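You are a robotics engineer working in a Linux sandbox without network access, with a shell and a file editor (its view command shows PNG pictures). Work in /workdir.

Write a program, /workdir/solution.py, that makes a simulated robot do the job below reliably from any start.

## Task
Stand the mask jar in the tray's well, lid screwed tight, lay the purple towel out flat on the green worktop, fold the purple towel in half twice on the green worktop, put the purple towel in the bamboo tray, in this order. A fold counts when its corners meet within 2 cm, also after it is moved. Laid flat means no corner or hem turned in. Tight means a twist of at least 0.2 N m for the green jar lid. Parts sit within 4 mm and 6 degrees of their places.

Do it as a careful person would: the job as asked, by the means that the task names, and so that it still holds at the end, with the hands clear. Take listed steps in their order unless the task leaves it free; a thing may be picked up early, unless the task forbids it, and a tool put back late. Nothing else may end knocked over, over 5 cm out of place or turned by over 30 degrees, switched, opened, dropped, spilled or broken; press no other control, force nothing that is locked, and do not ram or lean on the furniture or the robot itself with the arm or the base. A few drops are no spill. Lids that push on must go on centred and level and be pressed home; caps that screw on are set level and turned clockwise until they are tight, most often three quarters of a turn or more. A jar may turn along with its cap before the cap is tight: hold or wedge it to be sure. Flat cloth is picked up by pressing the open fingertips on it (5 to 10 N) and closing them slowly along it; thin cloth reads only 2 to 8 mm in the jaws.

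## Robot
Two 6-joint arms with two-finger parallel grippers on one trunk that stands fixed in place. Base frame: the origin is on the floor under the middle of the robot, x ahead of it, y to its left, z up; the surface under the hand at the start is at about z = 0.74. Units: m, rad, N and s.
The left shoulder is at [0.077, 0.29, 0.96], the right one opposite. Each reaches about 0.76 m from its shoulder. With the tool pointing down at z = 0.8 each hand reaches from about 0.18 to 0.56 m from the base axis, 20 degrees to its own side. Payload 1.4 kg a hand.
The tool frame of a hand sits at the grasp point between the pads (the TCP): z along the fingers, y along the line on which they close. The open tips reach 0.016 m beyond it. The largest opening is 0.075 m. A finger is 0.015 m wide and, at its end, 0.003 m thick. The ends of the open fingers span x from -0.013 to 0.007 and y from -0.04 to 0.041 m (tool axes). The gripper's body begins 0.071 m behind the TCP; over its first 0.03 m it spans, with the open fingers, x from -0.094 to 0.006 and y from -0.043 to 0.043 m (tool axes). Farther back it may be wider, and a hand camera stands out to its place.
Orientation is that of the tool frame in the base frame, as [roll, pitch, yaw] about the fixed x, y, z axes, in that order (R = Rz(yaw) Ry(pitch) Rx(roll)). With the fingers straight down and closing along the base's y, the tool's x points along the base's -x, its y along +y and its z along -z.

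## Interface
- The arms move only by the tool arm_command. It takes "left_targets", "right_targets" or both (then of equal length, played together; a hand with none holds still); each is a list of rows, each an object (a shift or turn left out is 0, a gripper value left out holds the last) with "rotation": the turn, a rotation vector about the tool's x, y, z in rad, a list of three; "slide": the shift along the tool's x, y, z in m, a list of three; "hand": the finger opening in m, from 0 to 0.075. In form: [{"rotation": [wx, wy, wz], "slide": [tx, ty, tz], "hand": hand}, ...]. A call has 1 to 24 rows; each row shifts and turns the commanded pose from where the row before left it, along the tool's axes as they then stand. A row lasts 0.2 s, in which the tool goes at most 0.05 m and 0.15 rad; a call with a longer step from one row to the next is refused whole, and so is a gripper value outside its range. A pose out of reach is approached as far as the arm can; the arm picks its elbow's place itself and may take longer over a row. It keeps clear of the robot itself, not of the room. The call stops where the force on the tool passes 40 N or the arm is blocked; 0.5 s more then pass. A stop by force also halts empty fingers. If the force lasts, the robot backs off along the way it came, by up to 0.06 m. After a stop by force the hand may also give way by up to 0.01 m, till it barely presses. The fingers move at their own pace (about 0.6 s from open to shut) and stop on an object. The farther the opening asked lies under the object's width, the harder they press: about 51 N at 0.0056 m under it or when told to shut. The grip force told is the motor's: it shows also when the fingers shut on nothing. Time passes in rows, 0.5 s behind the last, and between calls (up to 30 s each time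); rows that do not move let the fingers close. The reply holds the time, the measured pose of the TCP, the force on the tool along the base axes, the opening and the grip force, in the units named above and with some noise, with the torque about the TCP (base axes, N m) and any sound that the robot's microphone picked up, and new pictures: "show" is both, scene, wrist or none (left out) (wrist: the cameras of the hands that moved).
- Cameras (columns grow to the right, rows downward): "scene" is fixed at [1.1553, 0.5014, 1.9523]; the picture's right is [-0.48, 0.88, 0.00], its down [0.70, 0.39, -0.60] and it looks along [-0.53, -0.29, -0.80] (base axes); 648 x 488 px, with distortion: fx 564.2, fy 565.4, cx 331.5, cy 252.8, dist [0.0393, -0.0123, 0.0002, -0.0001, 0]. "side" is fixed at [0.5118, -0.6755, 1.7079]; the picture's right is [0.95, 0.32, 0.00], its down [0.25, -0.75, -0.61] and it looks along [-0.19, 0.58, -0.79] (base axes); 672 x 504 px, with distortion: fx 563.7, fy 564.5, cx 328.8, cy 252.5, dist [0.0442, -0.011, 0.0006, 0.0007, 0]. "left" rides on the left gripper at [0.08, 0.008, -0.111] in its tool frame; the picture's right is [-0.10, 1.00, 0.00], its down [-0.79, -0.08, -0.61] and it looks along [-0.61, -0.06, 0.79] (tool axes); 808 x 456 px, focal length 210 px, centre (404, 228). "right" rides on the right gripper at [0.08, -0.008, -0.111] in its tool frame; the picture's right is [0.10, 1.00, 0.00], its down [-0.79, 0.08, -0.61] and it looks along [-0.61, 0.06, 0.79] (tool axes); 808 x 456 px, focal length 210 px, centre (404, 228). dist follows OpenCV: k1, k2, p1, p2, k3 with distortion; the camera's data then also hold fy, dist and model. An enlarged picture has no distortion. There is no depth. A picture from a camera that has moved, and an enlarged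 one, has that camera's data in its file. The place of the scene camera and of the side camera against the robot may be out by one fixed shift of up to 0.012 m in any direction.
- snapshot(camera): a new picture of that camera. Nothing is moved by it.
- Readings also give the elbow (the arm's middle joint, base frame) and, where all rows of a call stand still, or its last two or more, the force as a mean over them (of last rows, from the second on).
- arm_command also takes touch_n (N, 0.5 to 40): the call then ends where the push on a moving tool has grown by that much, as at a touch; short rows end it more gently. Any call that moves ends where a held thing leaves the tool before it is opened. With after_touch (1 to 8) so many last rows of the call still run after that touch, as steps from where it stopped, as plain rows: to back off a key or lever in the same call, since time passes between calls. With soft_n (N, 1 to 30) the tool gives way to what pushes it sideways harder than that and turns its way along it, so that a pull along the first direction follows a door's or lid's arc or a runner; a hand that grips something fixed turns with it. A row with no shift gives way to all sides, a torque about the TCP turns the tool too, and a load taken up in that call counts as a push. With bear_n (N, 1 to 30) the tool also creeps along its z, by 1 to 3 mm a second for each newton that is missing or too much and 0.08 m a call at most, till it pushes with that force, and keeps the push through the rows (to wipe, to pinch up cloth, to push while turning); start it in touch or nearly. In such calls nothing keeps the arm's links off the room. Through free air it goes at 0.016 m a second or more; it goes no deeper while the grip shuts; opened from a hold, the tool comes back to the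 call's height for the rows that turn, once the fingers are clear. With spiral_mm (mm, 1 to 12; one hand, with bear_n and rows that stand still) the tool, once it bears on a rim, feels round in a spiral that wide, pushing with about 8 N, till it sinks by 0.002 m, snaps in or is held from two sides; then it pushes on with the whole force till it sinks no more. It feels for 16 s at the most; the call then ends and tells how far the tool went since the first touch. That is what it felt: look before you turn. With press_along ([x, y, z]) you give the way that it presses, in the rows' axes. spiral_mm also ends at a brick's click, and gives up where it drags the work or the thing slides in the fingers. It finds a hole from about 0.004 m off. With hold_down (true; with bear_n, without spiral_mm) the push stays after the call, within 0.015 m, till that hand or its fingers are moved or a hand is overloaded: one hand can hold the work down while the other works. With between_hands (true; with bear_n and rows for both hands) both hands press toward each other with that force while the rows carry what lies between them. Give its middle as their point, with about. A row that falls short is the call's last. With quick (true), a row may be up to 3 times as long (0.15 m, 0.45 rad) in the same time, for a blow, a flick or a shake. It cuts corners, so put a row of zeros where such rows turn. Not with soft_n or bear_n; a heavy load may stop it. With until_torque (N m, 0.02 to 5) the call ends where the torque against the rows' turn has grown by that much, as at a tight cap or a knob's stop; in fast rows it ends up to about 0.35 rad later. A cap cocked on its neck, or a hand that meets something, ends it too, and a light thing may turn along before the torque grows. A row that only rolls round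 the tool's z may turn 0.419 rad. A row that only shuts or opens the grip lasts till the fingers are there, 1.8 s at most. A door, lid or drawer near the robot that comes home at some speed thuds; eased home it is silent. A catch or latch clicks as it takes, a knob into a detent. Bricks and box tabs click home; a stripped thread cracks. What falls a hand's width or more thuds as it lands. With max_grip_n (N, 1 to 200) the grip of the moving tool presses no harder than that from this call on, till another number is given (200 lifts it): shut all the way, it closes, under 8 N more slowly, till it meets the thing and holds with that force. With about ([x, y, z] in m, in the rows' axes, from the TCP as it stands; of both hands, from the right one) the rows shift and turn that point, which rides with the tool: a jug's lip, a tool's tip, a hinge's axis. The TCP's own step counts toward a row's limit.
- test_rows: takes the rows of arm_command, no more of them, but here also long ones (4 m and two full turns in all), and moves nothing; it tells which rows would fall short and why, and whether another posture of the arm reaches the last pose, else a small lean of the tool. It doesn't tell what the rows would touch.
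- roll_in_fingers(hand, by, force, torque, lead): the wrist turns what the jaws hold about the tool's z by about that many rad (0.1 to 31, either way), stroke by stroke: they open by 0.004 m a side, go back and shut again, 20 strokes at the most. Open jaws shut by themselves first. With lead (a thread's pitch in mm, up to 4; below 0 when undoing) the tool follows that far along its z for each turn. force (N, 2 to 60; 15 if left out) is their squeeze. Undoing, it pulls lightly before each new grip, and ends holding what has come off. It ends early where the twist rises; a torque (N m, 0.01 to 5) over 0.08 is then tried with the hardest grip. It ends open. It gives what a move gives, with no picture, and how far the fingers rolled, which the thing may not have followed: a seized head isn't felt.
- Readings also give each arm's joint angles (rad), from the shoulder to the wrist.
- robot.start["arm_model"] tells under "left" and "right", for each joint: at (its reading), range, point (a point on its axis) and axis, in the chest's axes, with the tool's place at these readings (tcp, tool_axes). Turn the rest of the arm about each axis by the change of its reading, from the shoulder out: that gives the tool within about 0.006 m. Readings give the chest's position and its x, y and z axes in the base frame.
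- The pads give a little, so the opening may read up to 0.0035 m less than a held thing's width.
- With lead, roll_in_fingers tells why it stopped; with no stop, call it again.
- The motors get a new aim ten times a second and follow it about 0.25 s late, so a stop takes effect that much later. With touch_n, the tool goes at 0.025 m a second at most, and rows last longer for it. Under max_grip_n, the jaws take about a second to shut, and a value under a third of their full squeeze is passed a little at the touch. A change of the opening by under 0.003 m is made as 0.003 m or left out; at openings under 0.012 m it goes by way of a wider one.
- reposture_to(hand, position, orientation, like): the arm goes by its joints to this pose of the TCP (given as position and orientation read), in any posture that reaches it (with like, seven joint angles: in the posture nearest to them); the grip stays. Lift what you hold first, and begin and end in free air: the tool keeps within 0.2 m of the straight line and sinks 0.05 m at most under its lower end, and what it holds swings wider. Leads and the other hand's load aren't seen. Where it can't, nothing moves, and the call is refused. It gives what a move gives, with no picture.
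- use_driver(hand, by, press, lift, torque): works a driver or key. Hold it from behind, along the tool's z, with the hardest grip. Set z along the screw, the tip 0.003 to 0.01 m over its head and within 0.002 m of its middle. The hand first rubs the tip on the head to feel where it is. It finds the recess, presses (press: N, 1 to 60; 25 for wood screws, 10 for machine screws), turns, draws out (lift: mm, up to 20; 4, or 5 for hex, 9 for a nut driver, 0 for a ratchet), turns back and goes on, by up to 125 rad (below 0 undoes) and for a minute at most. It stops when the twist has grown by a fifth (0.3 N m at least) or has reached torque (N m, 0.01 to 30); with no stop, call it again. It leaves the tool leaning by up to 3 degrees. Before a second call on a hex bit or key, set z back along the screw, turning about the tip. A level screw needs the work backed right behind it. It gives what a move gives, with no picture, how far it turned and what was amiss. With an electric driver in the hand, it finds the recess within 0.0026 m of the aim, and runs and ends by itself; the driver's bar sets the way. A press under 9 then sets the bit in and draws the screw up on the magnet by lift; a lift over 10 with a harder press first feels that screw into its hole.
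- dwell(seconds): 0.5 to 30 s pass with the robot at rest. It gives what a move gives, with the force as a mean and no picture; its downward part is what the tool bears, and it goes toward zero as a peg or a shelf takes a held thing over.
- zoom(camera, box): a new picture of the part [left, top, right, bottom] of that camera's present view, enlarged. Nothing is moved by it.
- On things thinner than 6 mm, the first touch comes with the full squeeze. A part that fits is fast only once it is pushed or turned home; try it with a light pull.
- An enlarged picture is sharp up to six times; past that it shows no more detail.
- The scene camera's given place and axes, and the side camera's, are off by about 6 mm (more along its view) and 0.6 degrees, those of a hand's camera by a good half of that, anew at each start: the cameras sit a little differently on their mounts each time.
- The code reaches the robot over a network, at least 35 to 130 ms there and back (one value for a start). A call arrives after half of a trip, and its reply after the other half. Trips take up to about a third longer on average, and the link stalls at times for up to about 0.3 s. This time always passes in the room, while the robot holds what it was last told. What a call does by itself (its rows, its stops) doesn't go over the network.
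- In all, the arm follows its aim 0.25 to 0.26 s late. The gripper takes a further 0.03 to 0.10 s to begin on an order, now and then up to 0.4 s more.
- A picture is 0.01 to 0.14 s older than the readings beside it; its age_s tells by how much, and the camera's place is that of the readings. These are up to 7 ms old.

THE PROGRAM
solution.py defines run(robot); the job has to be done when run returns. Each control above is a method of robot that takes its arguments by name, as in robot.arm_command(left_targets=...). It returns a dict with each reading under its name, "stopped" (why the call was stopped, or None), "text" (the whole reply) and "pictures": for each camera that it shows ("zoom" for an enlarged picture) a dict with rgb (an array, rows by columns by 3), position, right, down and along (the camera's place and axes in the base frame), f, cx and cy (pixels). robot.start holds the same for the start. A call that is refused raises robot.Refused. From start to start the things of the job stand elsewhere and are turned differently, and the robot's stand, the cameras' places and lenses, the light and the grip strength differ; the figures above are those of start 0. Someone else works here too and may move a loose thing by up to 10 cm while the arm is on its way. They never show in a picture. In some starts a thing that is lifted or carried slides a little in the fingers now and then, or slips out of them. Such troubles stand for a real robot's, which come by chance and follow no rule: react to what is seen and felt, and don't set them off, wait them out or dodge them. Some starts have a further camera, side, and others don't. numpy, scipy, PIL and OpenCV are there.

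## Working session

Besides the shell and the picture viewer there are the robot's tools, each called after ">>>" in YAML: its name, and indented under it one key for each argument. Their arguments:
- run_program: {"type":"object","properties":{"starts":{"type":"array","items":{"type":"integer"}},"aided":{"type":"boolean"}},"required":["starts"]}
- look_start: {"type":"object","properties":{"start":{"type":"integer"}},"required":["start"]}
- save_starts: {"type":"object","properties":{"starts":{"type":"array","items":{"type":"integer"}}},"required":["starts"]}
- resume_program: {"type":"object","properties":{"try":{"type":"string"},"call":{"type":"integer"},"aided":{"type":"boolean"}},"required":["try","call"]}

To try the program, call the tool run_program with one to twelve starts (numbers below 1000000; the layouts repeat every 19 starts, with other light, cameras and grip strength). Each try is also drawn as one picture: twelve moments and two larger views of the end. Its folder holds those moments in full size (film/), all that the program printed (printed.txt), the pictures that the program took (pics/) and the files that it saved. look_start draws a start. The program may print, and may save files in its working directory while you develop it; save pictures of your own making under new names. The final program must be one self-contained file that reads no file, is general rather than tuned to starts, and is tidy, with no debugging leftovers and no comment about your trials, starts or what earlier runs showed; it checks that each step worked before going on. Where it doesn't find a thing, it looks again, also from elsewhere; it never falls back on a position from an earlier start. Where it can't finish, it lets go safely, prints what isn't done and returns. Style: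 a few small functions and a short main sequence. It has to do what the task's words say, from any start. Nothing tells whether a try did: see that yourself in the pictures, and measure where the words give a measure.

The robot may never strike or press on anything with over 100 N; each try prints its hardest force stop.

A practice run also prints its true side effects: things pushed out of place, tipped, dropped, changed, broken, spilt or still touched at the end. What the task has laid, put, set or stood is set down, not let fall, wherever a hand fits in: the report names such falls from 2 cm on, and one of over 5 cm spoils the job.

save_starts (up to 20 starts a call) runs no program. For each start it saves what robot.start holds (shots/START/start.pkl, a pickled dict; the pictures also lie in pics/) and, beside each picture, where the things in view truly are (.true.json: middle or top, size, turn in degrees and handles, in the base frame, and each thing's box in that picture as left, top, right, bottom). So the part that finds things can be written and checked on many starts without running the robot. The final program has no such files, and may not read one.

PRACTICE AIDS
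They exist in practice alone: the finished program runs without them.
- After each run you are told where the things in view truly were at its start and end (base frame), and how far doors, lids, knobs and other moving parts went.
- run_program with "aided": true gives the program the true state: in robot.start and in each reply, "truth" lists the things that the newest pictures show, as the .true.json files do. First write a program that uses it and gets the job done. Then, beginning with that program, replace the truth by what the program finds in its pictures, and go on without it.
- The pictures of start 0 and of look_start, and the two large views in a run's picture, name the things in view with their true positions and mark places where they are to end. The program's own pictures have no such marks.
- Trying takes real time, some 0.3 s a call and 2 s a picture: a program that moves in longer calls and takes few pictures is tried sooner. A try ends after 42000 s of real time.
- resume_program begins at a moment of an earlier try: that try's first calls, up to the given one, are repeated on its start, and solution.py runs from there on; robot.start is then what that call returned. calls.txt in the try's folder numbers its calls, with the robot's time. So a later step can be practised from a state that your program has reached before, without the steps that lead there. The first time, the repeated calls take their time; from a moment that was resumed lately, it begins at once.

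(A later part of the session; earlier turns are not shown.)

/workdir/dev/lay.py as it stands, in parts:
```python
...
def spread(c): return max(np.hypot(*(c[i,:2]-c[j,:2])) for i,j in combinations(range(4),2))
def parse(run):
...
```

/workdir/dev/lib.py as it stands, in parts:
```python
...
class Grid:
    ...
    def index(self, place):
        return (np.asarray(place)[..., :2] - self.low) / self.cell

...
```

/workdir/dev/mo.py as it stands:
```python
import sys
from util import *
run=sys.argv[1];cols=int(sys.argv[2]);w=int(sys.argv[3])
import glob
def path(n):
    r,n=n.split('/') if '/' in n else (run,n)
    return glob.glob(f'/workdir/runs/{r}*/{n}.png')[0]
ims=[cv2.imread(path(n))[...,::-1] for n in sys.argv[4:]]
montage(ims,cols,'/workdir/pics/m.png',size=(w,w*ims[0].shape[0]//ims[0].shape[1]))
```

```bash
cd /workdir/runs; grep " four " 119*/dev.txt | sed 's/119_start//; s/.dev.txt//; s/\.0//g' | cut -c1-100; grep -h "^size" 119*/dev.txt | paste - - | sed 's/  */ /g'
```

```text
200:283 four [1, 8, 14, 22] [[6, -9], [-0, -0], [0, 0], [-0, 1]]
200:478 four [3, 11, 16, 24] [[1, 0], [-0, -1], [0, -0], [-0, 0]]
200:796 four [4, 8, 15, 22] [[0, 1], [-0, -0], [1, -0], [-0, 0]]
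201:487 four [3, 11, 19, 30] [[0, -1], [-0, 0], [0, -0], [-1, 2]]
201:688 four [2, 10, 16, 26] [[1, -1], [-0, -0], [0, 0], [-0, 1]]
202:374 four [1, 10, 15, 24] [[1, -1], [0, -0], [-0, 0], [-0, 1]]
202:553 four [2, 9, 18, 23] [[1, 0], [-0, -0], [-0, -0], [0, 0]]
202:789 four [2, 9, 15, 24] [[0, -0], [-0, -0], [-0, 0], [0, 0]]
203:440 four [5, 10, 16, 26] [[0, -1], [0, -0], [-0, 0], [-1, 0]]
203:691 four [2, 12, 18, 25] [[-1, -2], [5, 13], [-8, 1], [1, -1]]
204:372 four [1, 5, 13, 22] [[8, -12], [-10, 2], [0, -2], [-0, 19]]
204:754 four [1, 11, 16, 23] [[4, -16], [0, -0], [-0, 0], [-1, 0]]
205:541 four [3, 9, 17, 23] [[0, -0], [0, 0], [-0, -0], [-0, 0]]
205:894 four [3, 8, 11, 20] [[19, -22], [9, -3], [-11, 3], [-9, 3]]
206:286 four [3, 7, 17, 27] [[0, -0], [0, -0], [-0, 0], [-1, 1]]
206:468 four [1, 6, 9, 21] [[34, -31], [13, -5], [-15, 6], [-13, 5]]
206:688 four [3, 11, 17, 24] [[1, -0], [0, 0], [-0, -0], [-1, 0]]
207:397 four [5, 11, 17, 27] [[0, -0], [-0, 0], [-0, -0], [0, 0]]
207:573 four [1, 8, 19, 25] [[20, -28], [0, -0], [-0, 0], [-0, 0]]
208:320 four [2, 10, 15, 22] [[0, -1], [1, -0], [-0, 0], [-0, 1]]
208:490 four [2, 8, 12, 22] [[0, -0], [0, -0], [-0, 0], [-1, 1]]
208:762 four [5, 9, 19, 26] [[0, 0], [0, -0], [-0, -0], [-1, 0]]
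209:303 four [1, 12, 15, 23] [[7, -8], [-3, 6], [-0, -0], [0, 0]]
209:676 four [4, 10, 13, 18] [[-0, 0], [0, -0], [1, -5], [-0, 12]]
210:384 four [5, 12, 15, 26] [[-0, 0], [-1, -0], [9, -5], [0, 0]]
210:541 four [3, 9, 14, 24] [[0, 0], [0, -0], [-0, -0], [-1, 1]]
210:902 four [4, 9, 14, 31] [[-0, 0], [0, -0], [0, -0], [-0, 1]]
211:345 four [1, 6, 16, 25] [[4, -13], [-11, 0], [5, -0], [-4, 17]]
211:514 four [5, 12, 19, 28] [[-0, 0], [0, -0], [1, -0], [-0, 1]]
211:756 four [5, 12, 15, 25] [[-1, 0], [1, -2], [6, -0], [-1, 0]]
size [137.1 230.8] tray [0. 0.] over [ -1.8 -13. ]	size [131.1 230.7] tray [0. 0.] over [ -1.5 -11.5]
size [133.4 235.3] tray [0. 0.] over [ 3. -12.]	size [132. 235.5] tray [0. 0.] over [ 4.6 -12.5]
size [129. 234.] tray [0. 0.] over [ -7.8 -15.6]	size [125.7 232.8] tray [0. 5.] over [ -9.8 -16.3]
size [133.5 223.5] tray [0. 0.] over [ -6. -11.]	size [131.5 225.6] tray [0. 2.] over [-6.1 -9. ]
size [138.8 230.2] tray [0. 0.] over [-13.5 -10.5]	size [133.5 231. ] tray [0. 0.] over [-13.5 -10.5]
size [126. 222.] tray [0. 1.] over [-17.5 -18.5]	size [125.4 222.1] tray [0. 9.] over [-18.1 -14.8]
size [126. 229.5] tray [0. 0.] over [ -7.3 -19.5]	size [122.9 228.7] tray [-1. 14.] over [ -8.2 -15.4]
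size [136.5 229.5] tray [0. 0.] over [ -7.6 -13.2]	size [130.6 233.8] tray [0. 3.] over [-5. -9.8]
size [149.5 220.5] tray [0. 0.] over [-17. -9.4]	size [135.1 223.8] tray [0. 0.] over [-15.6 -7.4]
size [141. 231.] tray [0. 0.] over [ -4. -10.2]	size [132.1 231.8] tray [0. 0.] over [-5.5 -9.2]
size [158.5 224.2] tray [0. 0.] over [ -9.5 -10. ]	size [142.4 224.3] tray [0. 0.] over [-10.5 -9.4]
size [132.5 228.2] tray [0. 0.] over [ -8.1 -10.7]	size [130.9 227.2] tray [0. 1.] over [ -9.5 -10.5]
size [135. 220.5] tray [0. 0.] over [-10.5 -12.5]	size [125.3 223. ] tray [0. 0.] over [-11. -12.5]
size [138.3 225. ] tray [0. 0.] over [-14.5 -12.5]	size [136.5 225. ] tray [0. 3.] over [-14.5 -10. ]
size [133.5 223.5] tray [0. 0.] over [-10.5 -10. ]	size [132. 226.5] tray [0. 2.] over [ -9. -10.5]
size [132.6 228.1] tray [0. 1.] over [ -1.5 -11. ]	size [127.5 229.3] tray [0. 1.] over [ -1.5 -15.5]
size [133.9 236.8] tray [0. 0.] over [ -3.9 -10.6]	size [134.6 237.7] tray [0. 1.] over [-1.8 -9.1]
size [136.9 229.8] tray [0. 0.] over [-8.1 -9.9]	size [118.6 234.4] tray [0. 0.] over [ -2.2 -10.6]
size [127.7 228.8] tray [0. 0.] over [-11.5 -16. ]	size [126. 229.5] tray [-1. 8.] over [-10.8 -14.3]
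size [138. 229.5] tray [0. 0.] over [ -8. -12.7]	size [127.6 229.5] tray [0. 2.] over [ -9.6 -14.2]
```

```bash
cd /workdir/dev; cat > e2.py <<'E'
from lay import *
np.set_printoptions(linewidth=200,precision=1,suppress=True)
C=[c for c in parse('119') if 'SQ2' in c]
for k in('F2','IN','SQ','SQ2'):
    A=np.array([(c[k][1:,:2]-c[k][0,:2]).ravel() for c in C if spread(c['F2'])<22]);print(k,np.mean(A,0),A.std(0))
for c in C: print(c['d'][9:],c['n'],*[(c[k][1:,:2]-c[k][0,:2]).ravel().astype(int) for k in('F2','IN','SQ')],c['SQ'][:,2].astype(int))
print()
for c in parse('119'):
    L=[l for l in open(f"/workdir/runs/{c['d']}/dev.txt") if l[0].isdigit() and c['n']<int(l.split()[0])<=c['nF1'] and ' crease ' in l]
    v=np.array([re.findall(r'-?[\d.]+',l[l.index('['):]) for l in L],float);p=c['F1']
    print(c['d'][9:],'L',v[::2].ravel()[[0,2,3]],int(p[1,0]-p[0,0]),'R',v[1::2].ravel()[[0,2,3]],int(p[2,0]-p[3,0]))
E
python3 e2.py; python3 mo.py 119_start200 5 320 $(cd ../runs; ls 119*/e*.png | sed 's/.png//')
```

```text
F2 [ 7.1  3.4  8.9  4.9  3.3 -2.5] [5.4 2.7 6.9 7.7 7.2 8.5]
IN [-4.9 -4.7 -8.5 -0.9  2.2  1.5] [ 4.3  7.7  6.7  9.3  8.  10.1]
SQ [-4.9 -3.3 -8.2 -0.2  2.9  0.8] [4.4 5.6 7.2 5.7 7.7 4.9]
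SQ2 [-5.7 -2.5 -8.7 -0.3  3.6  1.2] [3.9 4.8 7.5 2.6 8.2 3.4]
200 313 [ 11   3  13  -2   9 -10] [-5  3 -1 14  9 19] [-6  2 -1 10  9 10] [ 8 14 17 25]
200 524 [-1  6 -3 17 -9 15] [ -6  -9 -18  -8 -14 -11] [ -7  -5 -19  -2 -14  -3] [12 14 18 26]
201 502 [11  6 13 13 -2 -2] [ -6   3 -15   6  10   8] [ -5   4 -14   7   9   7] [ 8 14 20 28]
202 398 [ 9  3  8  2  6 -8] [-4  0 -3  3  8  4] [-4  0 -2  1  8  1] [ 8 14 22 27]
202 599 [ 7  6 17  4  6  1] [-11  -8 -14   1  -5   1] [-11  -8 -14   1  -4   1] [ 8 15 20 29]
203 243 [  9  -2  10  -6   4 -10] [-1  1 -1  2  5  5] [-1  0  0  0  7  2] [ 8 14 19 29]
203 486 [ 0  3  4 17 -2 20] [  3 -19 -12 -14 -10 -12] [  4  -9 -11  -4  -9  -1] [ 8 13 16 30]
204 503 [15  4 18  7 16 -5] [-11  -7 -16  -2  -6  -5] [-11  -6 -16  -1  -5  -5] [ 8 13 18 26]
205 427 [  5   1  24 -10  20 -12] [-1  2 21 32 18 31] [-1  1 20 25 18 25] [11 17 17 22]
205 587 [ 1  5 18  1 13 -5] [ -7 -17 -11   1  -2   4] [ -9 -18 -12   1  -2   3] [ 9 13 14 20]
206 316 [14  0 39 -9 34 -7] [-6  1  3 41  5 43] [-6  2  2 37  4 37] [ 9 15  8 16]
206 514 [10  8  6  8  2 -1] [-8  0 -9 -2  4  4] [-7 -1 -9 -2  5  1] [ 8 14 20 25]
207 427 [ 11  -2  10 -11   3 -11] [-1  2  6  6  7  5] [-1  1  8  2  9  2] [ 8 13 22 28]
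208 346 [11  2 19  1 15 -7] [-5 -2 -8 16  1 22] [-5 -4 -6 10  3 10] [ 9 13 12 21]
208 536 [  7   1  11  -4   9 -13] [-4  1  1  6 10 11] [-4  1  2  3 11  5] [ 8 13 23 30]
209 478 [ 3  3  1  9  1 -3] [ -5  -3 -13  -3   1   4] [ -6   0 -13   0   3   2] [ 8 15 23 31]
210 408 [ 6  5  5 13 -6  7] [-10  -5 -17  -5  -7  -6] [ -9  -4 -17  -4  -6  -5] [ 8 12 16 28]
210 587 [-4  5 -6 11 -9 -1] [  6 -22  -4 -25  11 -19] [  5 -11  -4 -15  10  -8] [ 8 14 18 35]
211 375 [ 5  6  8  8  1 -5] [ -8  -7 -12  -6   2  -6] [ -9  -6 -13  -4   3  -5] [10 14 21 30]
211 560 [16  0  9  0  2 -7] [-5  4 -6 -7 16 -1] [-3  5 -6 -7 15 -2] [ 8 18 20 26]

200 L [151.4 137.   27. ] 9 R [138.1 129.5  43.3] 15
200 L [139.4 135.2  36.9] 11 R [137.2 137.   44.8] 6
200 L [153.  136.3  27. ] -1 R [137.4 130.3  44.5] 13
201 L [136.9 134.9  41.1] 10 R [131.5 127.6  52. ] 18
201 L [138.3 136.1  38.8] 8 R [138.1 131.8  43.3] 5
202 L [140.3 136.8  35.4] 14 R [139.3 135.1  41.3] 13
202 L [136.9 136.   41.1] 7 R [137.6 135.3  44.1] 11
202 L [136.1 136.8  42.6] 3 R [138.6 130.9  42.5] 13
203 L [143.3 136.1  30.3] 21 R [137.1 136.2  45.1] 18
203 L [136.3 135.1  42.2] 10 R [136.8 137.4  45.5] 7
203 L [137.4 135.7  40.2] -1 R [136.4 134.9  46.2] 10
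204 L [139.6 136.   36.4] 14 R [135.4 133.6  47.9] 8
204 L [136.5 134.9  41.7] 7 R [136.7 137.3  45.8] 8
204 L [139.4 136.3  36.8] 14 R [145.5 138.6  30.7] 11
205 L [154.1 137.5  27. ] 0 R [133.2 132.   51.7] 8
205 L [139.1 135.2  37.4] 3 R [140.9 140.9  38.6] 9
205 L [136.8 132.9  41.3] 1 R [136.3 136.2  46.3] 8
206 L [136.4 134.3  41.9] 7 R [137.1 134.   45.1] 14
206 L [141.  135.6  34.2] 15 R [135.1 131.1  48.5] 11
206 L [136.7 135.7  41.4] 9 R [135.3 136.9  48.1] 8
207 L [135.7 134.5  43.2] 7 R [134.5 137.1  49.4] 2
207 L [137.6 133.1  39.9] 11 R [138.1 137.6  43.2] 10
208 L [139.4 136.3  36.8] 12 R [137.5 133.   44.4] 8
208 L [136.9 135.7  41.2] 11 R [138.4 137.4  42.7] 7
208 L [138.5 134.3  38.5] 6 R [138.1 137.5  43.4] 6
209 L [141.2 136.7  33.8] 18 R [137.5 129.4  44.3] 14
209 L [140.2 135.8  35.4] 9 R [137.5 137.8  44.4] 10
209 L [154.2 141.2  27. ] 3 R [136.  135.2  46.9] 7
210 L [143.7 137.5  29.6] 10 R [134.6 133.6  49.2] 8
210 L [149.2 136.   27. ] 6 R [138.8 131.   42.1] 16
210 L [133.5 133.7  46.9] -5 R [138.1 134.5  43.3] 9
211 L [136.5 136.7  41.8] 9 R [136.7 132.9  45.6] 10
211 L [136.3 135.9  42.1] 3 R [136.4 136.2  46.2] 9
211 L [138.7 135.1  38.1] 11 R [138.3 135.2  43.1] 11
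```

View /workdir/pics/m.png

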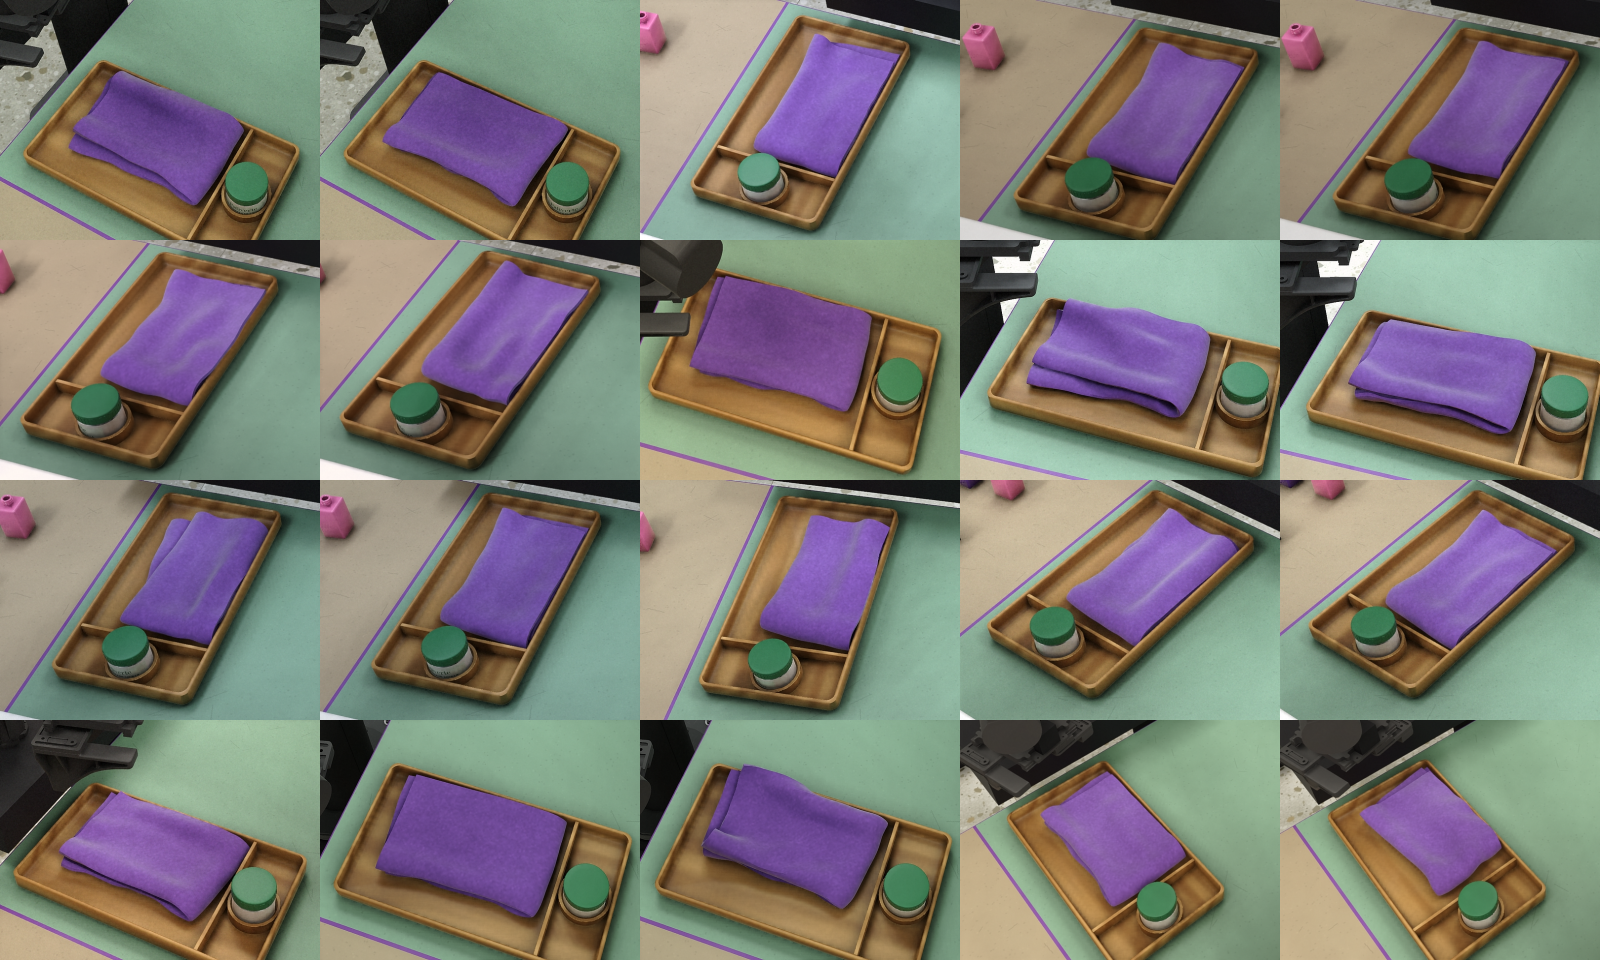

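```bash
cd /workdir/dev && wc -l parts/*.py && cat parts/f_fold.py
```

```text
  303 parts/a_motion.py
  353 parts/b_vision.py
  150 parts/c_things.py
  409 parts/d_jar.py
  317 parts/e_towel.py
  292 parts/f_fold.py
    5 parts/z_trace.py
 1829 total


# ---------------------------------------------------------------- folding the towel

def find_corner(body, arm, point, way, height, reach=0.075):
    """Just where the corner is that points along a way and is expected within reach of a point."""
    view = look(body, arm, [at(point + 0.08 * corner, height) for corner in CORNERS])
    tip = Shape(body, [view], height, Grid(point - reach, point + reach, 0.0006)).tip(way)
    trace("corner", view, tip, height)
    if abs(tip - point).max() > 0.8 * reach:
        raise Failed("the towel isn't where it was seen")
    return tip


def ease(body, goals):
    """Brings the fingertips to their points, heights and axes, making up for how far the soft arms have stayed off."""
    poses = {arm: fingertips(*goal) for arm, goal in goals.items()}
    poses = {arm: [(place + arm.aimed[0] - arm.pose[0], axes)] for arm, (place, axes) in poses.items()}
    if body.move(poses, step=0.015, rest=2) or not all(map(holds_cloth, goals)):
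        raise Failed("the towel was lost on the way")


def tips_place(arm):
    place, axes = arm.pose
    return (place + TIP * axes[:, 2])[:2]


def take_near_edge(body, shape):
    """Pinches both near corners, each with one finger on the worktop beside it.
    Gives how far to the left of the edge's middle each hand holds it."""
    angle, _, tips, _ = shape.survey()
    left, near = toward(angle + np.pi / 2), dict(zip(body.arms, tips[[3, 0]]))
    axes = {arm: facing(angle - arm.sign * np.pi / 2, 0, arm.sign * 0.06) for arm in body.arms}
    inset = {arm: 0.006 * toward(angle) - arm.sign * 0.022 * left for arm in body.arms}
    body.travel({arm: fingertips(near[arm] + inset[arm], 0.06, axes[arm]) for arm in body.arms}, 0.1, hand=0.055, rest=2)
    near = {arm: find_corner(body, arm, near[arm], angle + arm.sign * 2.36, 0.006) for arm in body.arms}
    press_on(body, {arm: (near[arm] + inset[arm], axes[arm]) for arm in body.arms}, 0.055, 8)
    held = {arm: (tips_place(arm) - sum(near.values()) / 2) @ left for arm in body.arms}
    shut_on(body, body.arms)
    return held


def first_fold(body, shape):
    """Draws the towel nearer, and carries its near edge over till the crease has rolled to the middle.
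    The upper half is set a little to the left, since the second fold will draw it to the right."""
    held, x, y = take_near_edge(body, shape), max(0.46, body.worktop.near + 0.2), shape.points[:, 1].mean()
    lead(body, {arm: [(point, height, facing(-arm.sign * np.pi / 2)) for point, height in (
        (tips_place(arm), 0.025), ([x - 0.2, y + held[arm]], 0.095))] for arm in body.arms}, rest=2)
    far, behind = {arm: np.array([x, y + arm.sign * LENGTH / 2]) for arm in body.arms}, dict.fromkeys(body.arms, 0.052)
    for step in range(3):
        far = {arm: find_corner(body, arm, far[arm], arm.sign * 0.785, 0.005) for arm in body.arms}
        trace("far", tw(body))
        left = unit(far[body.left] - far[body.right])
        ahead, goals = left[::-1] * [1, -1], {}
        for arm in body.arms:
            if step:
                crease = find_corner(body, arm, far[arm] - WIDTH / 2 * ahead, arm.sign * 2.6, 0.006)
                trace("crease", (far[arm] - crease) @ ahead, behind[arm])
                behind[arm] -= np.clip(1.7 * ((far[arm] - crease) @ ahead - P2['c1'][arm.side]), 0, 0.025)
            place = sum(far.values()) / 2 + (held[arm] + P2['y'] - arm.sign * P2['slack']) * left - behind[arm] * ahead
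            goals[arm] = place, facing(heading(-arm.sign * left))
        if not step:
            lead(body, {arm: [(place - by * ahead, height, axes) for by, height in ((0.08, 0.089), (0.035, 0.068), (0.01, 0.05))]
                        for arm, (place, axes) in goals.items()}, step=0.02, rest=2)
        ease(body, {arm: (place, 0.045, axes) for arm, (place, axes) in goals.items()})
    trace("creases", far, ahead)
    ease(body, {arm: (place + P2['land'] * ahead, 0.029, axes) for arm, (place, axes) in goals.items()})
    trace("landed", *(tips_place(arm) - goals[arm][0] for arm in body.arms), tw(body))
    body.grip(body.arms, OPEN)
    trace("pairs", "open")
    body.move({arm: [shifted(arm.aimed, [*(0.04 * ahead), height]) for height in (0, 0.06)] for arm in body.arms}, step=0.015)
    trace("pairs", "FOLD1")


def look_level(body, point, yaw, distance=0.21, height=0.04):
    """The left hand's camera looks toward a point from just over the worktop."""
    axes = facing(yaw, 0.87)
    body.travel({body.left: (at(point - distance * toward(yaw), 0.041) - axes @ CAMERA, axes)}, 0.07, hand=OPEN, rest=2)
    return look(body, body.left, [at(point + 0.035 * corner, level) for corner in CORNERS for level in (0, height)])


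def profile(view, y):
    """How far forward and how high the cloth is that a view shows, taking it to lie in the upright plane at y."""
    rays = view.rays(np.argwhere(largest(ndimage.binary_opening(is_towel(view) & view.clear, iterations=2)))[:, ::-1])
    return (view.place + rays * (y - view.place[1]) / rays[:, 1:2] - TOP * UP).T[::2]


def overhang(body, corner):
    """How far forward of a corner the end in the right hand reaches."""
    view = look_level(body, corner, -1.45, 0.25, 0.11)
    (x, height), (lower_x, lower_height) = profile(view, tips_place(body.right)[1]), profile(view, corner[1])
    beyond = max(x[height > 0.058], default=1) - max(lower_x[lower_height < 0.016], default=0)
    trace("beyond", beyond, view)
    if abs(beyond) > 0.04:
        raise Failed("the towel's ends were not seen together")
    return beyond


def take_end(body, shape):
    """The right hand pinches the strip's right end, with one finger on the worktop beside it."""
    arm, angle = body.right, shape.rectangle((WIDTH / 2, LENGTH))[1]
    corner, inset = shape.tip(angle - 1.1), 0.005 * toward(angle + np.pi / 2) - 0.055 * toward(angle)
    axes = facing(angle, 0.15, 0.1)
    body.travel({arm: fingertips(corner + inset, 0.07, axes)}, 0.1, hand=OPEN, rest=2)
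    pinch(body, {arm: (find_corner(body, arm, corner, angle - 1.25, 0.007) + inset, axes)}, OPEN, 11, layers=2)


def turn_over(body, goal):
    axes = facing(0, 0.15)
    lead(body, {body.right: [(goal - [0, by], height, axes) for by, height in ((0.05, 0.094), (0.012, 0.055))]}, step=0.02, rest=2)


def land(body, goal):
    """Lowers the turned end, and opens the upper finger: the end uncurls and leans on the lower one."""
    arm, axes = body.right, facing(0, 0.15, -0.7)
    lead(body, {arm: [(goal - [0, 0.008], 0.036, axes)]}, step=0.02, rest=2)
    for height in 0.031, 0.026:
        ease(body, {arm: (goal, height, axes)})
    trace("landed", tips_place(arm) - goal, goal); trace("stack", "held")
    body.go(arm, shifted(arm.aimed, -0.018 * axes[:, 1]), step=0.006, hand=(0.012, 0.05), rest=2)
    trace("stack", "open")


def second_fold(body, shape):
    """The right hand draws the strip toward itself and turns its end over. Pinched up, that end is curled;
    so it is let uncurl and taken again, and then laid on the other end while the left hand's camera watches."""
    take_end(body, shape)
    arm, axes = body.right, facing(0, 0.15)
    x, rim = tips_place(arm)[0], body.tray.middle[1] + 0.095
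    lead(body, {arm: [(tips_place(arm), 0.025, axes), ([x, rim], 0.115, axes), ([x, rim - 0.05], 0.175, axes),
                      ([x, rim + 0.1], 0.14, axes)]}, rest=2)
    corner = find_corner(body, arm, np.array([x + 0.045, rim + 0.255]), 0.785, 0.013)
    goal = corner - [0.06, 0.05]
    turn_over(body, goal)
    land(body, goal)
    body.go(arm, shifted(arm.aimed, 0.018 * arm.aimed[1][:, 1]), step=0.006, hand=(0.05, 0.014), rest=0)
    shut_on(body, [arm])
    ease(body, {arm: (goal, 0.055, axes)})
    corner = find_corner(body, arm, corner, 1.1, 0.013, 0.035)
    for step in range(2):
        length = (corner - find_corner(body, arm, corner - [0, LENGTH / 2], -1.2, 0.015))[1]
        trace("crease2", length, goal - corner, tw(body))
        goal = goal + [0.6 * (P2['over'] - overhang(body, corner)) if step else 0, np.clip(1.7 * (length - P2['c2']), 0, 0.03)]
        ease(body, {arm: (goal, 0.055, axes)})
    trace("creases2", corner)
    body.go(body.left, shifted(body.left.aimed, [0, 0.1, 0.06]), rest=0)
    land(body, goal + [0, 0.012])
    body.go(arm, shifted(arm.aimed, [0, 0.04, 0.005]), shifted(arm.aimed, [0, 0.05, 0.06]), step=0.015)
    trace("stack", "FOLD2")
    return corner


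def stacked_corners(body, point):
    """Where the folded towel's four corners lie, from the lowest one up. Three level views give the cloth's
    foremost point at each height; at the end of a layer, that point stays the same over a few millimetres."""
    rest(body, [body.right])
    views = [look_level(body, point, yaw) for yaw in (-1.2, -0.8, -0.4)]
    masks = [largest(ndimage.median_filter(view.tint[..., 1] < -0.27, 5)) for view in views]
    grid, tips = Grid(point - 0.04, point + 0.04, 0.0005), np.full((41, 2), np.nan)
    for level in range(40):
        solid = grid.points[np.min([grid.warp(view, mask, level / 1000) for view, mask in zip(views, masks)], axis=0) > 0.5]
        if len(solid):
            tips[level] = solid[solid.sum(1) > solid.sum(1).max() - 0.0014].mean(0)
    flaws = np.convolve(np.fmin(norm(np.diff(tips, axis=0)), 0.003), [1, 1])
    levels = min(([a, b, c, d] for a in range(1, 6) for b in range(a + 4, 13) for c in range(b + 3, 30) for d in range(c + 5, 40)),
                 key=lambda four: flaws[four].sum())
    trace("four", views, point, tips[levels], levels)
    return tips[levels]


def unfold(body, corner):
    """Takes the two uppermost corners of the folded towel, one after the other, and lays it out by them."""
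    point, axes = corner - 0.026, facing(-np.pi / 4)
    pinch_top(body, body.right, point, axes, 0.032, layers=5)
    lead(body, {body.right: [(point - 0.03, 0.08, axes), (point - [0.09, 0.17], 0.08, facing())]})
    trace("shot")
    pinch_top(body, body.left, point + 0.004, axes, 0.038, layers=5)
    lay_out(body, 0.21, 1, 0.9)


# ---------------------------------------------------------------- putting the towel in the tray

def shove(body, start, goal, yaws, layers=4):
    """Presses on the folded towel and slides it from one point and yaw to another."""
    arm = body.right
    press_on(body, {arm: (start, facing(yaws[0]))}, OPEN, 5, layers)
    body.go(arm, *(pressing(arm, point, facing(yaw), 5, layers) for point, yaw in zip(np.linspace(start, goal, 5), np.linspace(*yaws, 5))),
            step=0.02)
    body.go(arm, raised(arm.aimed, 0.08))
    trace("stack", "SHOVED")


def draw_into_tray(body, middle):
    """Takes the folded towel by its closed side and draws it over the rim."""
    arm, tray, angle = body.right, body.tray, body.closed + np.pi / 2
    point = middle + (PACKET[0] / 2 - 0.021) * toward(body.closed) - 0.03 * toward(angle)
    pinch(body, {arm: (point, facing(angle, 0, 0.15))}, OPEN, 12, layers=2)
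    goal, axes = tray.hollow - 0.018 * tray.along, facing(tray.angle - 0.12)
    way = ((0.16, 0.06), (0.12, 0.073), (0.06, 0.077), (0.02, 0.07), (-0.032, 0.035))
    lead(body, {arm: [(point, 0.025, facing(angle)), *((goal + by * tray.left, height, axes) for by, height in way)]}, step=0.02, rest=2)
    trace("drawn", arm)
    body.grip([arm], OPEN)
    body.go(arm, *(shifted(arm.aimed, [*(-0.03 * tray.left), height]) for height in (0.012, 0.08)), step=0.015)
    trace("stack", "END")


def square_against_wall(body, shape, more=0.03):
    """Crossing the rim draws the lowest layer out; the tray's wall pushes it back."""
    tray = body.tray
    point, gap = shape.points.mean(0) - 0.02 * tray.left, HOLLOW[1] / 2 - ((shape.outline - tray.hollow) @ tray.left).max()
    shove(body, point, point + (gap + more) * tray.left, [tray.angle + np.pi / 2] * 2, layers=6)


def stow_step(body, shape):
    """Takes the next step in putting the folded towel in the tray; gives whether it lies there."""
    tray, (corners, angle) = body.tray, shape.rectangle(PACKET)
    middle, beside = corners.mean(0), tray.hollow + 0.24 * tray.left
    body.closed += wrap(2 * (angle - body.closed)) / 2
    swing = wrap(tray.angle - np.pi / 2 - body.closed)
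    over = (abs((shape.outline - tray.hollow) @ np.c_[tray.along, tray.left]) - HOLLOW / 2).max()
    trace("stow", over, middle - tray.hollow, swing)
    if over < 0.003:
        return True
    if norm(middle - tray.hollow) < 0.06:
        shove(body, middle, tray.hollow, (0, swing), layers=6)
    elif tray.outside(shape.outline).min() < -0.01:
        body.folds = 0
    elif norm(middle - beside) < 0.03 and abs(swing) < 0.2:
        draw_into_tray(body, middle)
    else:
        shove(body, middle, beside, (np.pi / 4 - swing / 2, np.pi / 4 + swing / 2))
        body.closed += swing
    return False


# ---------------------------------------------------------------- the job

def towel_step(body):
    """Looks how the towel lies and takes the next step; gives whether it lies in the tray, folded twice."""
    shape = see_towel(body, (0.004, 0.008, 0.015)[body.folds])
    if body.folds and abs(shape.size() - (STRIP, PACKET)[body.folds - 1]).max() > 0.02:
        print("The fold is not true: the towel is spread out again.")
        trace("REDO", shape.size())
        body.folds = 0
    if body.folds == 2:
        return stow_step(body, shape)
    if body.folds == 1:
        second_fold(body, shape)
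        body.folds, body.closed = 2, np.pi
        return False
    if lies_flat(body, shape):
        trace("FLAT")
        first_fold(body, shape)
        body.folds = 1
    else:
        spread_step(body, shape)
    return False


def persist(body, step, tidy, times):
    """Repeats a step till it says that its part of the job is done; gives whether it did."""
    body.troubled = untidy = False
    for _ in range(times):
        try:
            if untidy:
                tidy(body)
            untidy = False
            if step(body):
                return True
        except (Failed, body.robot.Refused) as mishap:
            print("Trying again:", mishap)
            trace("FAILED", mishap)
            body.troubled = untidy = True
    with suppress(Failed, body.robot.Refused):
        tidy(body)
        rest(body)
    return False


PARTS = [("finding the worktop and the tray", survey, rest, 3),
         ("screwing the lid tight and standing the jar in the well", jar_step, put_back, 16),
         ("laying the towel flat, folding it twice and putting it in the tray", towel_step, lay_down, 50),
         ("making sure that the jar still stands in the well", jar_step, put_back, 5)]


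def run(robot):
    body = Body(robot)
    for number, (_, *how) in enumerate(PARTS):
        if not persist(body, *how):
            print("Not done:", "; ".join(part[0] for part in PARTS[number:]))
            return
    print("The closed jar stands in the well, and the folded towel lies in the tray.")
```

```bash
cd /workdir/dev && cat parts/a_motion.py
```

```text
"""Close the mask jar and stand it in the tray's well; spread the towel, fold it twice and lay it in the tray."""
from contextlib import suppress
from functools import cached_property
from itertools import combinations

import cv2
import numpy as np
from scipy import ndimage
from scipy.optimize import least_squares
from scipy.spatial.transform import Rotation

TOP = 0.74                      # height of the worktop
BAR = 0.15                      # how far forward the robot's own frame reaches
TIP = 0.016                     # how far the fingertips reach beyond the TCP
OPEN = 0.075
JOINTS = [0, 1, 3, 4, 5, 6]     # the readings that belong to real joints
STRAIGHTEST = 0.55              # the least elbow reading that is used
UP = np.array([0.0, 0.0, 1.0])
CORNERS = np.array([[-1, -1], [1, -1], [1, 1], [-1, 1]])        # near right, far right, far left, near left
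CAMERA = np.array([0.08, 0.0, -0.111])      # in the tool's axes, like the corners of the gripper's body, camera and wrist
HAND = np.array([[x, side * y, z] for side in (-1, 1) for x, y, z in (
    (-0.096, 0.05, -0.07), (-0.096, 0.05, -0.11), (0.1, 0.03, -0.098), (0.1, 0.03, -0.13), (-0.08, 0.03, -0.24))])


class Failed(Exception):
    """A step could not be done."""


# ---------------------------------------------------------------- geometry

def turn(vector):
    return cv2.Rodrigues(np.asarray(vector, float))[0]


def turn_between(first, second):
    return Rotation.from_matrix(second @ first.T).as_rotvec()


def facing(yaw=0.0, pitch=0.0, roll=0.0):
    """Fingers down, the camera looking toward yaw; pitch swings the fingertips that way."""
    return turn([0, 0, yaw]) @ turn([0, -pitch, 0]) @ turn([roll, 0, 0]) @ np.diag([-1.0, 1.0, -1.0])


def at(point, height):
    """The place that lies by height over the worktop at a point of it."""
    return np.array([point[0], point[1], TOP + height])


def norm(vector):
    return np.linalg.norm(vector, axis=-1)


def unit(vector):
    return vector / np.maximum(norm(vector), 1e-9)[..., None]


def heading(vector):
    return np.arctan2(vector[1], vector[0])


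def toward(angle):
    return np.array([np.cos(angle), np.sin(angle)])


def wrap(angle):
    return (angle + np.pi) % (2 * np.pi) - np.pi


def shifted(pose, shift):
    return pose[0] + shift, pose[1]


def backed_off(pose, by):
    return shifted(pose, -by * pose[1][:, 2])


def raised(pose, height):
    return shifted(pose, max(0, TOP + height - pose[0][2]) * UP)


def in_front(pose):
    """The pose, moved out to where the hand can turn clear of the robot's frame."""
    return shifted(pose, [max(0, BAR + 0.12 - pose[0][0]), 0, 0])


def square_up(matrix):
    u, _, v = np.linalg.svd(matrix)
    return u @ v


# ---------------------------------------------------------------- arms

class Arm:
    """One arm's kinematics, with the errors of its readings: joint zeros, base place and tilt, camera mount."""

    def __init__(self, side, start):
        model = start["arm_model"][side]
        chest = np.array(start["chest position"])
        self.side, self.sign = side, 1 if side == "left" else -1
        self.zero = np.array(model["at"])[JOINTS]
        self.limits = np.array(model["range"])[JOINTS]
        self.points = np.array(model["point"])[JOINTS] + chest
        self.axes = unit(np.array(model["axis"])[JOINTS])
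        self.tool = np.array(model["tcp"]) + chest, square_up(np.array(model["tool_axes"]).T)
        self.errors = np.zeros(17)
        self.read(start)
        self.aim, self.lost, self.load = self.measured, False, None

    def read(self, reply):
        self.reply = reply
        self.joints = np.array(reply[self.side + "_joint angles"])[JOINTS]
        self.measured = (np.array(reply[self.side + "_position"]),
                         Rotation.from_euler("xyz", reply[self.side + "_orientation"]).as_matrix())
        self.gap = reply[self.side + "_finger_gap"]

    def chain(self, joints):
        axes, shift, points, ways = np.eye(3), np.zeros(3), [], []
        for point, axis, angle in zip(self.points, self.axes, joints - self.zero):
            points.append(axes @ point + shift)
            ways.append(axes @ axis)
            step = turn(axis * angle)
            shift, axes = shift + axes @ (point - step @ point), axes @ step
        return axes @ self.tool[0] + shift, axes @ self.tool[1], np.array(points), np.array(ways)

    def corrected(self, joints, place, axes, errors, mount=False):
        """Where a frame that rides on the hand truly is, given where it was read."""
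        read, true = self.chain(joints), self.chain(joints + errors[:6])
        place, axes = read[1].T @ (place - read[0]), read[1].T @ axes
        if mount:
            place, axes = place + errors[11:14], turn(errors[14:17]) @ axes
        tilt = turn([*errors[9:11], 0])
        place = true[0] + true[1] @ place - self.points[0]
        return self.points[0] + errors[6:9] + tilt @ place, tilt @ true[1] @ axes

    @property
    def pose(self):
        return self.corrected(self.joints, *self.measured, self.errors)

    def solve(self, place, axes):
        """The joint readings at which the tool truly has this pose, or None where it is out of reach."""
        tilt = turn([*self.errors[9:11], 0])
        place, axes = self.points[0] + tilt.T @ (place - self.points[0] - self.errors[6:9]), tilt.T @ axes
        wrist = place - 0.044 * axes[:, 0] - 0.186 * axes[:, 2] - self.points[0]
        swing = heading(wrist)
        x, y, z = (turn([0, 0, -swing]) @ axes).T
        joints = np.array([-self.sign * swing, 0.5, 1.5, 1.0 - np.arctan2(z[0], -z[2]),
                           np.pi / 2 - self.sign * np.arcsin(z[1]), self.sign * np.arctan2(-x[1], y[1])])
        for _ in range(30):
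            now, now_axes, points, ways = self.chain(joints)
            miss = np.r_[place - now, turn_between(now_axes, axes)]
            if norm(miss) < 1e-5:
                joints = joints - self.errors[:6]
                inside = (joints > self.limits[:, 0] + 0.04) & (joints < self.limits[:, 1] - 0.04)
                return joints if inside.all() and joints[2] > STRAIGHTEST else None
            slope = np.c_[np.cross(ways, now - points), ways].T
            step = np.linalg.solve(slope.T @ slope + 1e-6 * np.eye(6), slope.T @ miss)
            joints = joints + step * min(1.0, 0.4 / abs(step).max())
        return None

    def reaches(self, *poses):
        return all(self.solve(*pose) is not None for pose in poses)

    def lean(self, place, axes):
        """The axes with the fingertips swung outward or inward no more than it takes to reach the place."""
        out = unit((place - self.points[0]) * [1, 1, 0])
        for angle in np.r_[0:1.7:0.04, -0.04:-0.8:-0.04]:
            if self.reaches((place + 0.012 * angle * out, swung := turn(angle * np.cross(out, UP)) @ axes), (place, swung)):
                return swung
        raise Failed(f"the {self.side} hand can't reach {np.round(place, 2)}")

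    def command(self, pose):
        """What the arm has to be told for the tool to take a true pose."""
        return self.chain(self.solve(pose[0], self.lean(*pose)))[:2]

    @property
    def aimed(self):
        return self.corrected(self.joints, *self.aim, self.errors)

    def give(self, place, force):
        """How far below a surface the soft arm has to be aimed to press on it with this force."""
        return force * max(0.22, norm(place[:2] - self.points[1, :2])) ** 2 / 60


def blend(first, second, share):
    return first[0] + share * (second[0] - first[0]), turn(share * turn_between(first[1], second[1])) @ first[1]


def fill_in(paths, step, swing):
    """The arms' paths with poses put between, so that they keep pace and go by no more than step and swing at a time."""
    poses = {arm: [path[0]] for arm, path in paths.items()}
    for goals in zip(*paths.values()):
        legs = {arm: (poses[arm][-1], goal) for arm, goal in zip(paths, goals)}
        count = max(max(norm(goal[0] - last[0]) / step, norm(turn_between(last[1], goal[1])) / swing) for last, goal in legs.values())
        count = int(np.ceil(count - 0.01))
        for arm, leg in legs.items():
            poses[arm] += [blend(*leg, (i + 1) / count) for i in range(count)]
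    return poses


def rows_through(poses):
    return [{"slide": ((goal[0] - place) @ axes).tolist(), "rotation": (turn_between(axes, goal[1]) @ axes).tolist()}
            for (place, axes), goal in zip(poses, poses[1:])]


class Body:
    """The robot, moved in true poses, and what it knows of the job."""

    def __init__(self, robot):
        self.robot, self.reply = robot, robot.start
        self.left, self.right = self.arms = Arm("left", robot.start), Arm("right", robot.start)
        self.worktop, self.tray, self.views = None, None, []
        self.troubled = False       # whether the last step went wrong
        self.tight = False          # whether the lid has been screwed tight
        self.tried = []             # for each time the towel was laid out: how much of it lay open, and the edge taken
        self.folds = 0
        self.closed = np.pi         # the way that the folded towel's closed long side looks

    def other(self, arm):
        return self.right if arm is self.left else self.left

    def take(self, reply):
        self.reply = reply
        for arm in self.arms:
            arm.read(reply)
        return reply

    def send(self, rows, **options):
        """Plays rows for one or both arms; gives why they were cut short, or None."""
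        for first in range(0, max(map(len, rows.values())), 24):
            targets = {arm.side + "_targets": part[first:first + 24] for arm, part in rows.items()}
            try:
                reply = self.take(self.robot.arm_command(**targets, **options))
                stopped = reply["stopped"] or "approached as far as" in reply["text"]
            except self.robot.Refused as refusal:
                stopped = str(refusal)
            if stopped:
                for arm in self.arms:
                    arm.aim, arm.lost = arm.measured, True
                return stopped
        return None

    def move(self, paths, step=0.035, hand=None, rest=1, **options):
        """Takes the arms through their poses together. hand: an opening, or those at the start and the end."""
        paths = fill_in({arm: [arm.aimed, *path] for arm, path in paths.items()}, step, step / 0.27)
        paths = fill_in({arm: [arm.aim, *map(arm.command, path[1:])] for arm, path in paths.items()}, 0.049, 0.147)
        rows = {arm: rows_through(path) for arm, path in paths.items()}
        for arm, part in rows.items():
            arm.aim = paths[arm][-1]
            if hand is not None:
                for row, opening in zip(part, np.linspace(*np.broadcast_to(hand, 2), len(part) + 1)[1:]):
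                    row["hand"] = float(opening)
        return self.send({arm: part + [{}] * rest for arm, part in rows.items()}, **options)

    def go(self, arm, *poses, **options):
        return self.move({arm: poses}, **options)

    def grip(self, arms, opening, force=200):
        return self.send({arm: [{"hand": opening}] for arm in arms}, max_grip_n=force)

    def settle(self, arm, *poses):
        """Goes through the poses, each time making up for how far the soft arm stayed off the one before."""
        for place, axes in poses:
            aimed, now = arm.aimed, arm.pose
            if self.go(arm, (place + aimed[0] - now[0], aimed[1] @ now[1].T @ axes), step=0.02, rest=2):
                raise Failed(f"the {arm.side} hand met something")

    def travel(self, goals, height=0.14, **options):
        """Takes the hands up to a height, across, and down to their goals."""
        for arm in goals:
            if arm.lost:
                self.renew_aim(arm)
        ways = {arm: [raised(arm.aimed, 0.07), in_front(raised(arm.aimed, height)), in_front(raised(goal, height)),
                      raised(goal, 0.07), goal] for arm, goal in goals.items()}
        if self.move(ways, **options):
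            raise Failed("a hand was stopped on its way")

    def renew_aim(self, arm):
        """After a stop the commanded pose isn't known exactly: this takes the hand into free air and sets it anew."""
        self.go(arm, in_front(raised(arm.aimed, 0.09)))
        angles = Rotation.from_matrix(arm.aim[1]).as_euler("xyz")
        try:
            self.take(self.robot.reposture_to(hand=arm.side, position=arm.aim[0].tolist(), orientation=angles.tolist(),
                                              like=self.reply[arm.side + "_joint angles"]))
            arm.lost = False
        except self.robot.Refused:
            arm.aim = arm.measured

    def fits(self, arm, *poses):
        """Whether the arm reaches the poses with its hand clear of the furniture, the tray and the robot itself."""
        corners = np.concatenate([place + HAND @ axes.T - TOP * UP for place, axes in poses])
        x, y, height = corners.T
        beyond = np.maximum(y - self.worktop.left, self.worktop.right - y)
        needed = np.select([x > self.worktop.far - 0.01, beyond > 0.12, beyond > 0, norm(corners[:, :2] - self.tray.well) < 0.065,
                            self.tray.outside(corners[:, :2]) < 0.02], [np.inf, 0.2, 0.09, 0.07, 0.038], 0.012)
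        if (height < needed).any() or not arm.reaches(*poses):
            return False
        if x.min() > BAR + 0.03 and min(norm(pose[0] - self.other(arm).pose[0]) for pose in poses) > 0.25:
            return True
        try:
            rows = rows_through([arm.aim, *map(arm.command, [in_front(poses[0]), *poses])])
        except Failed:
            return False
        return "short" not in self.robot.test_rows(**{arm.side + "_targets": rows})["text"]
```

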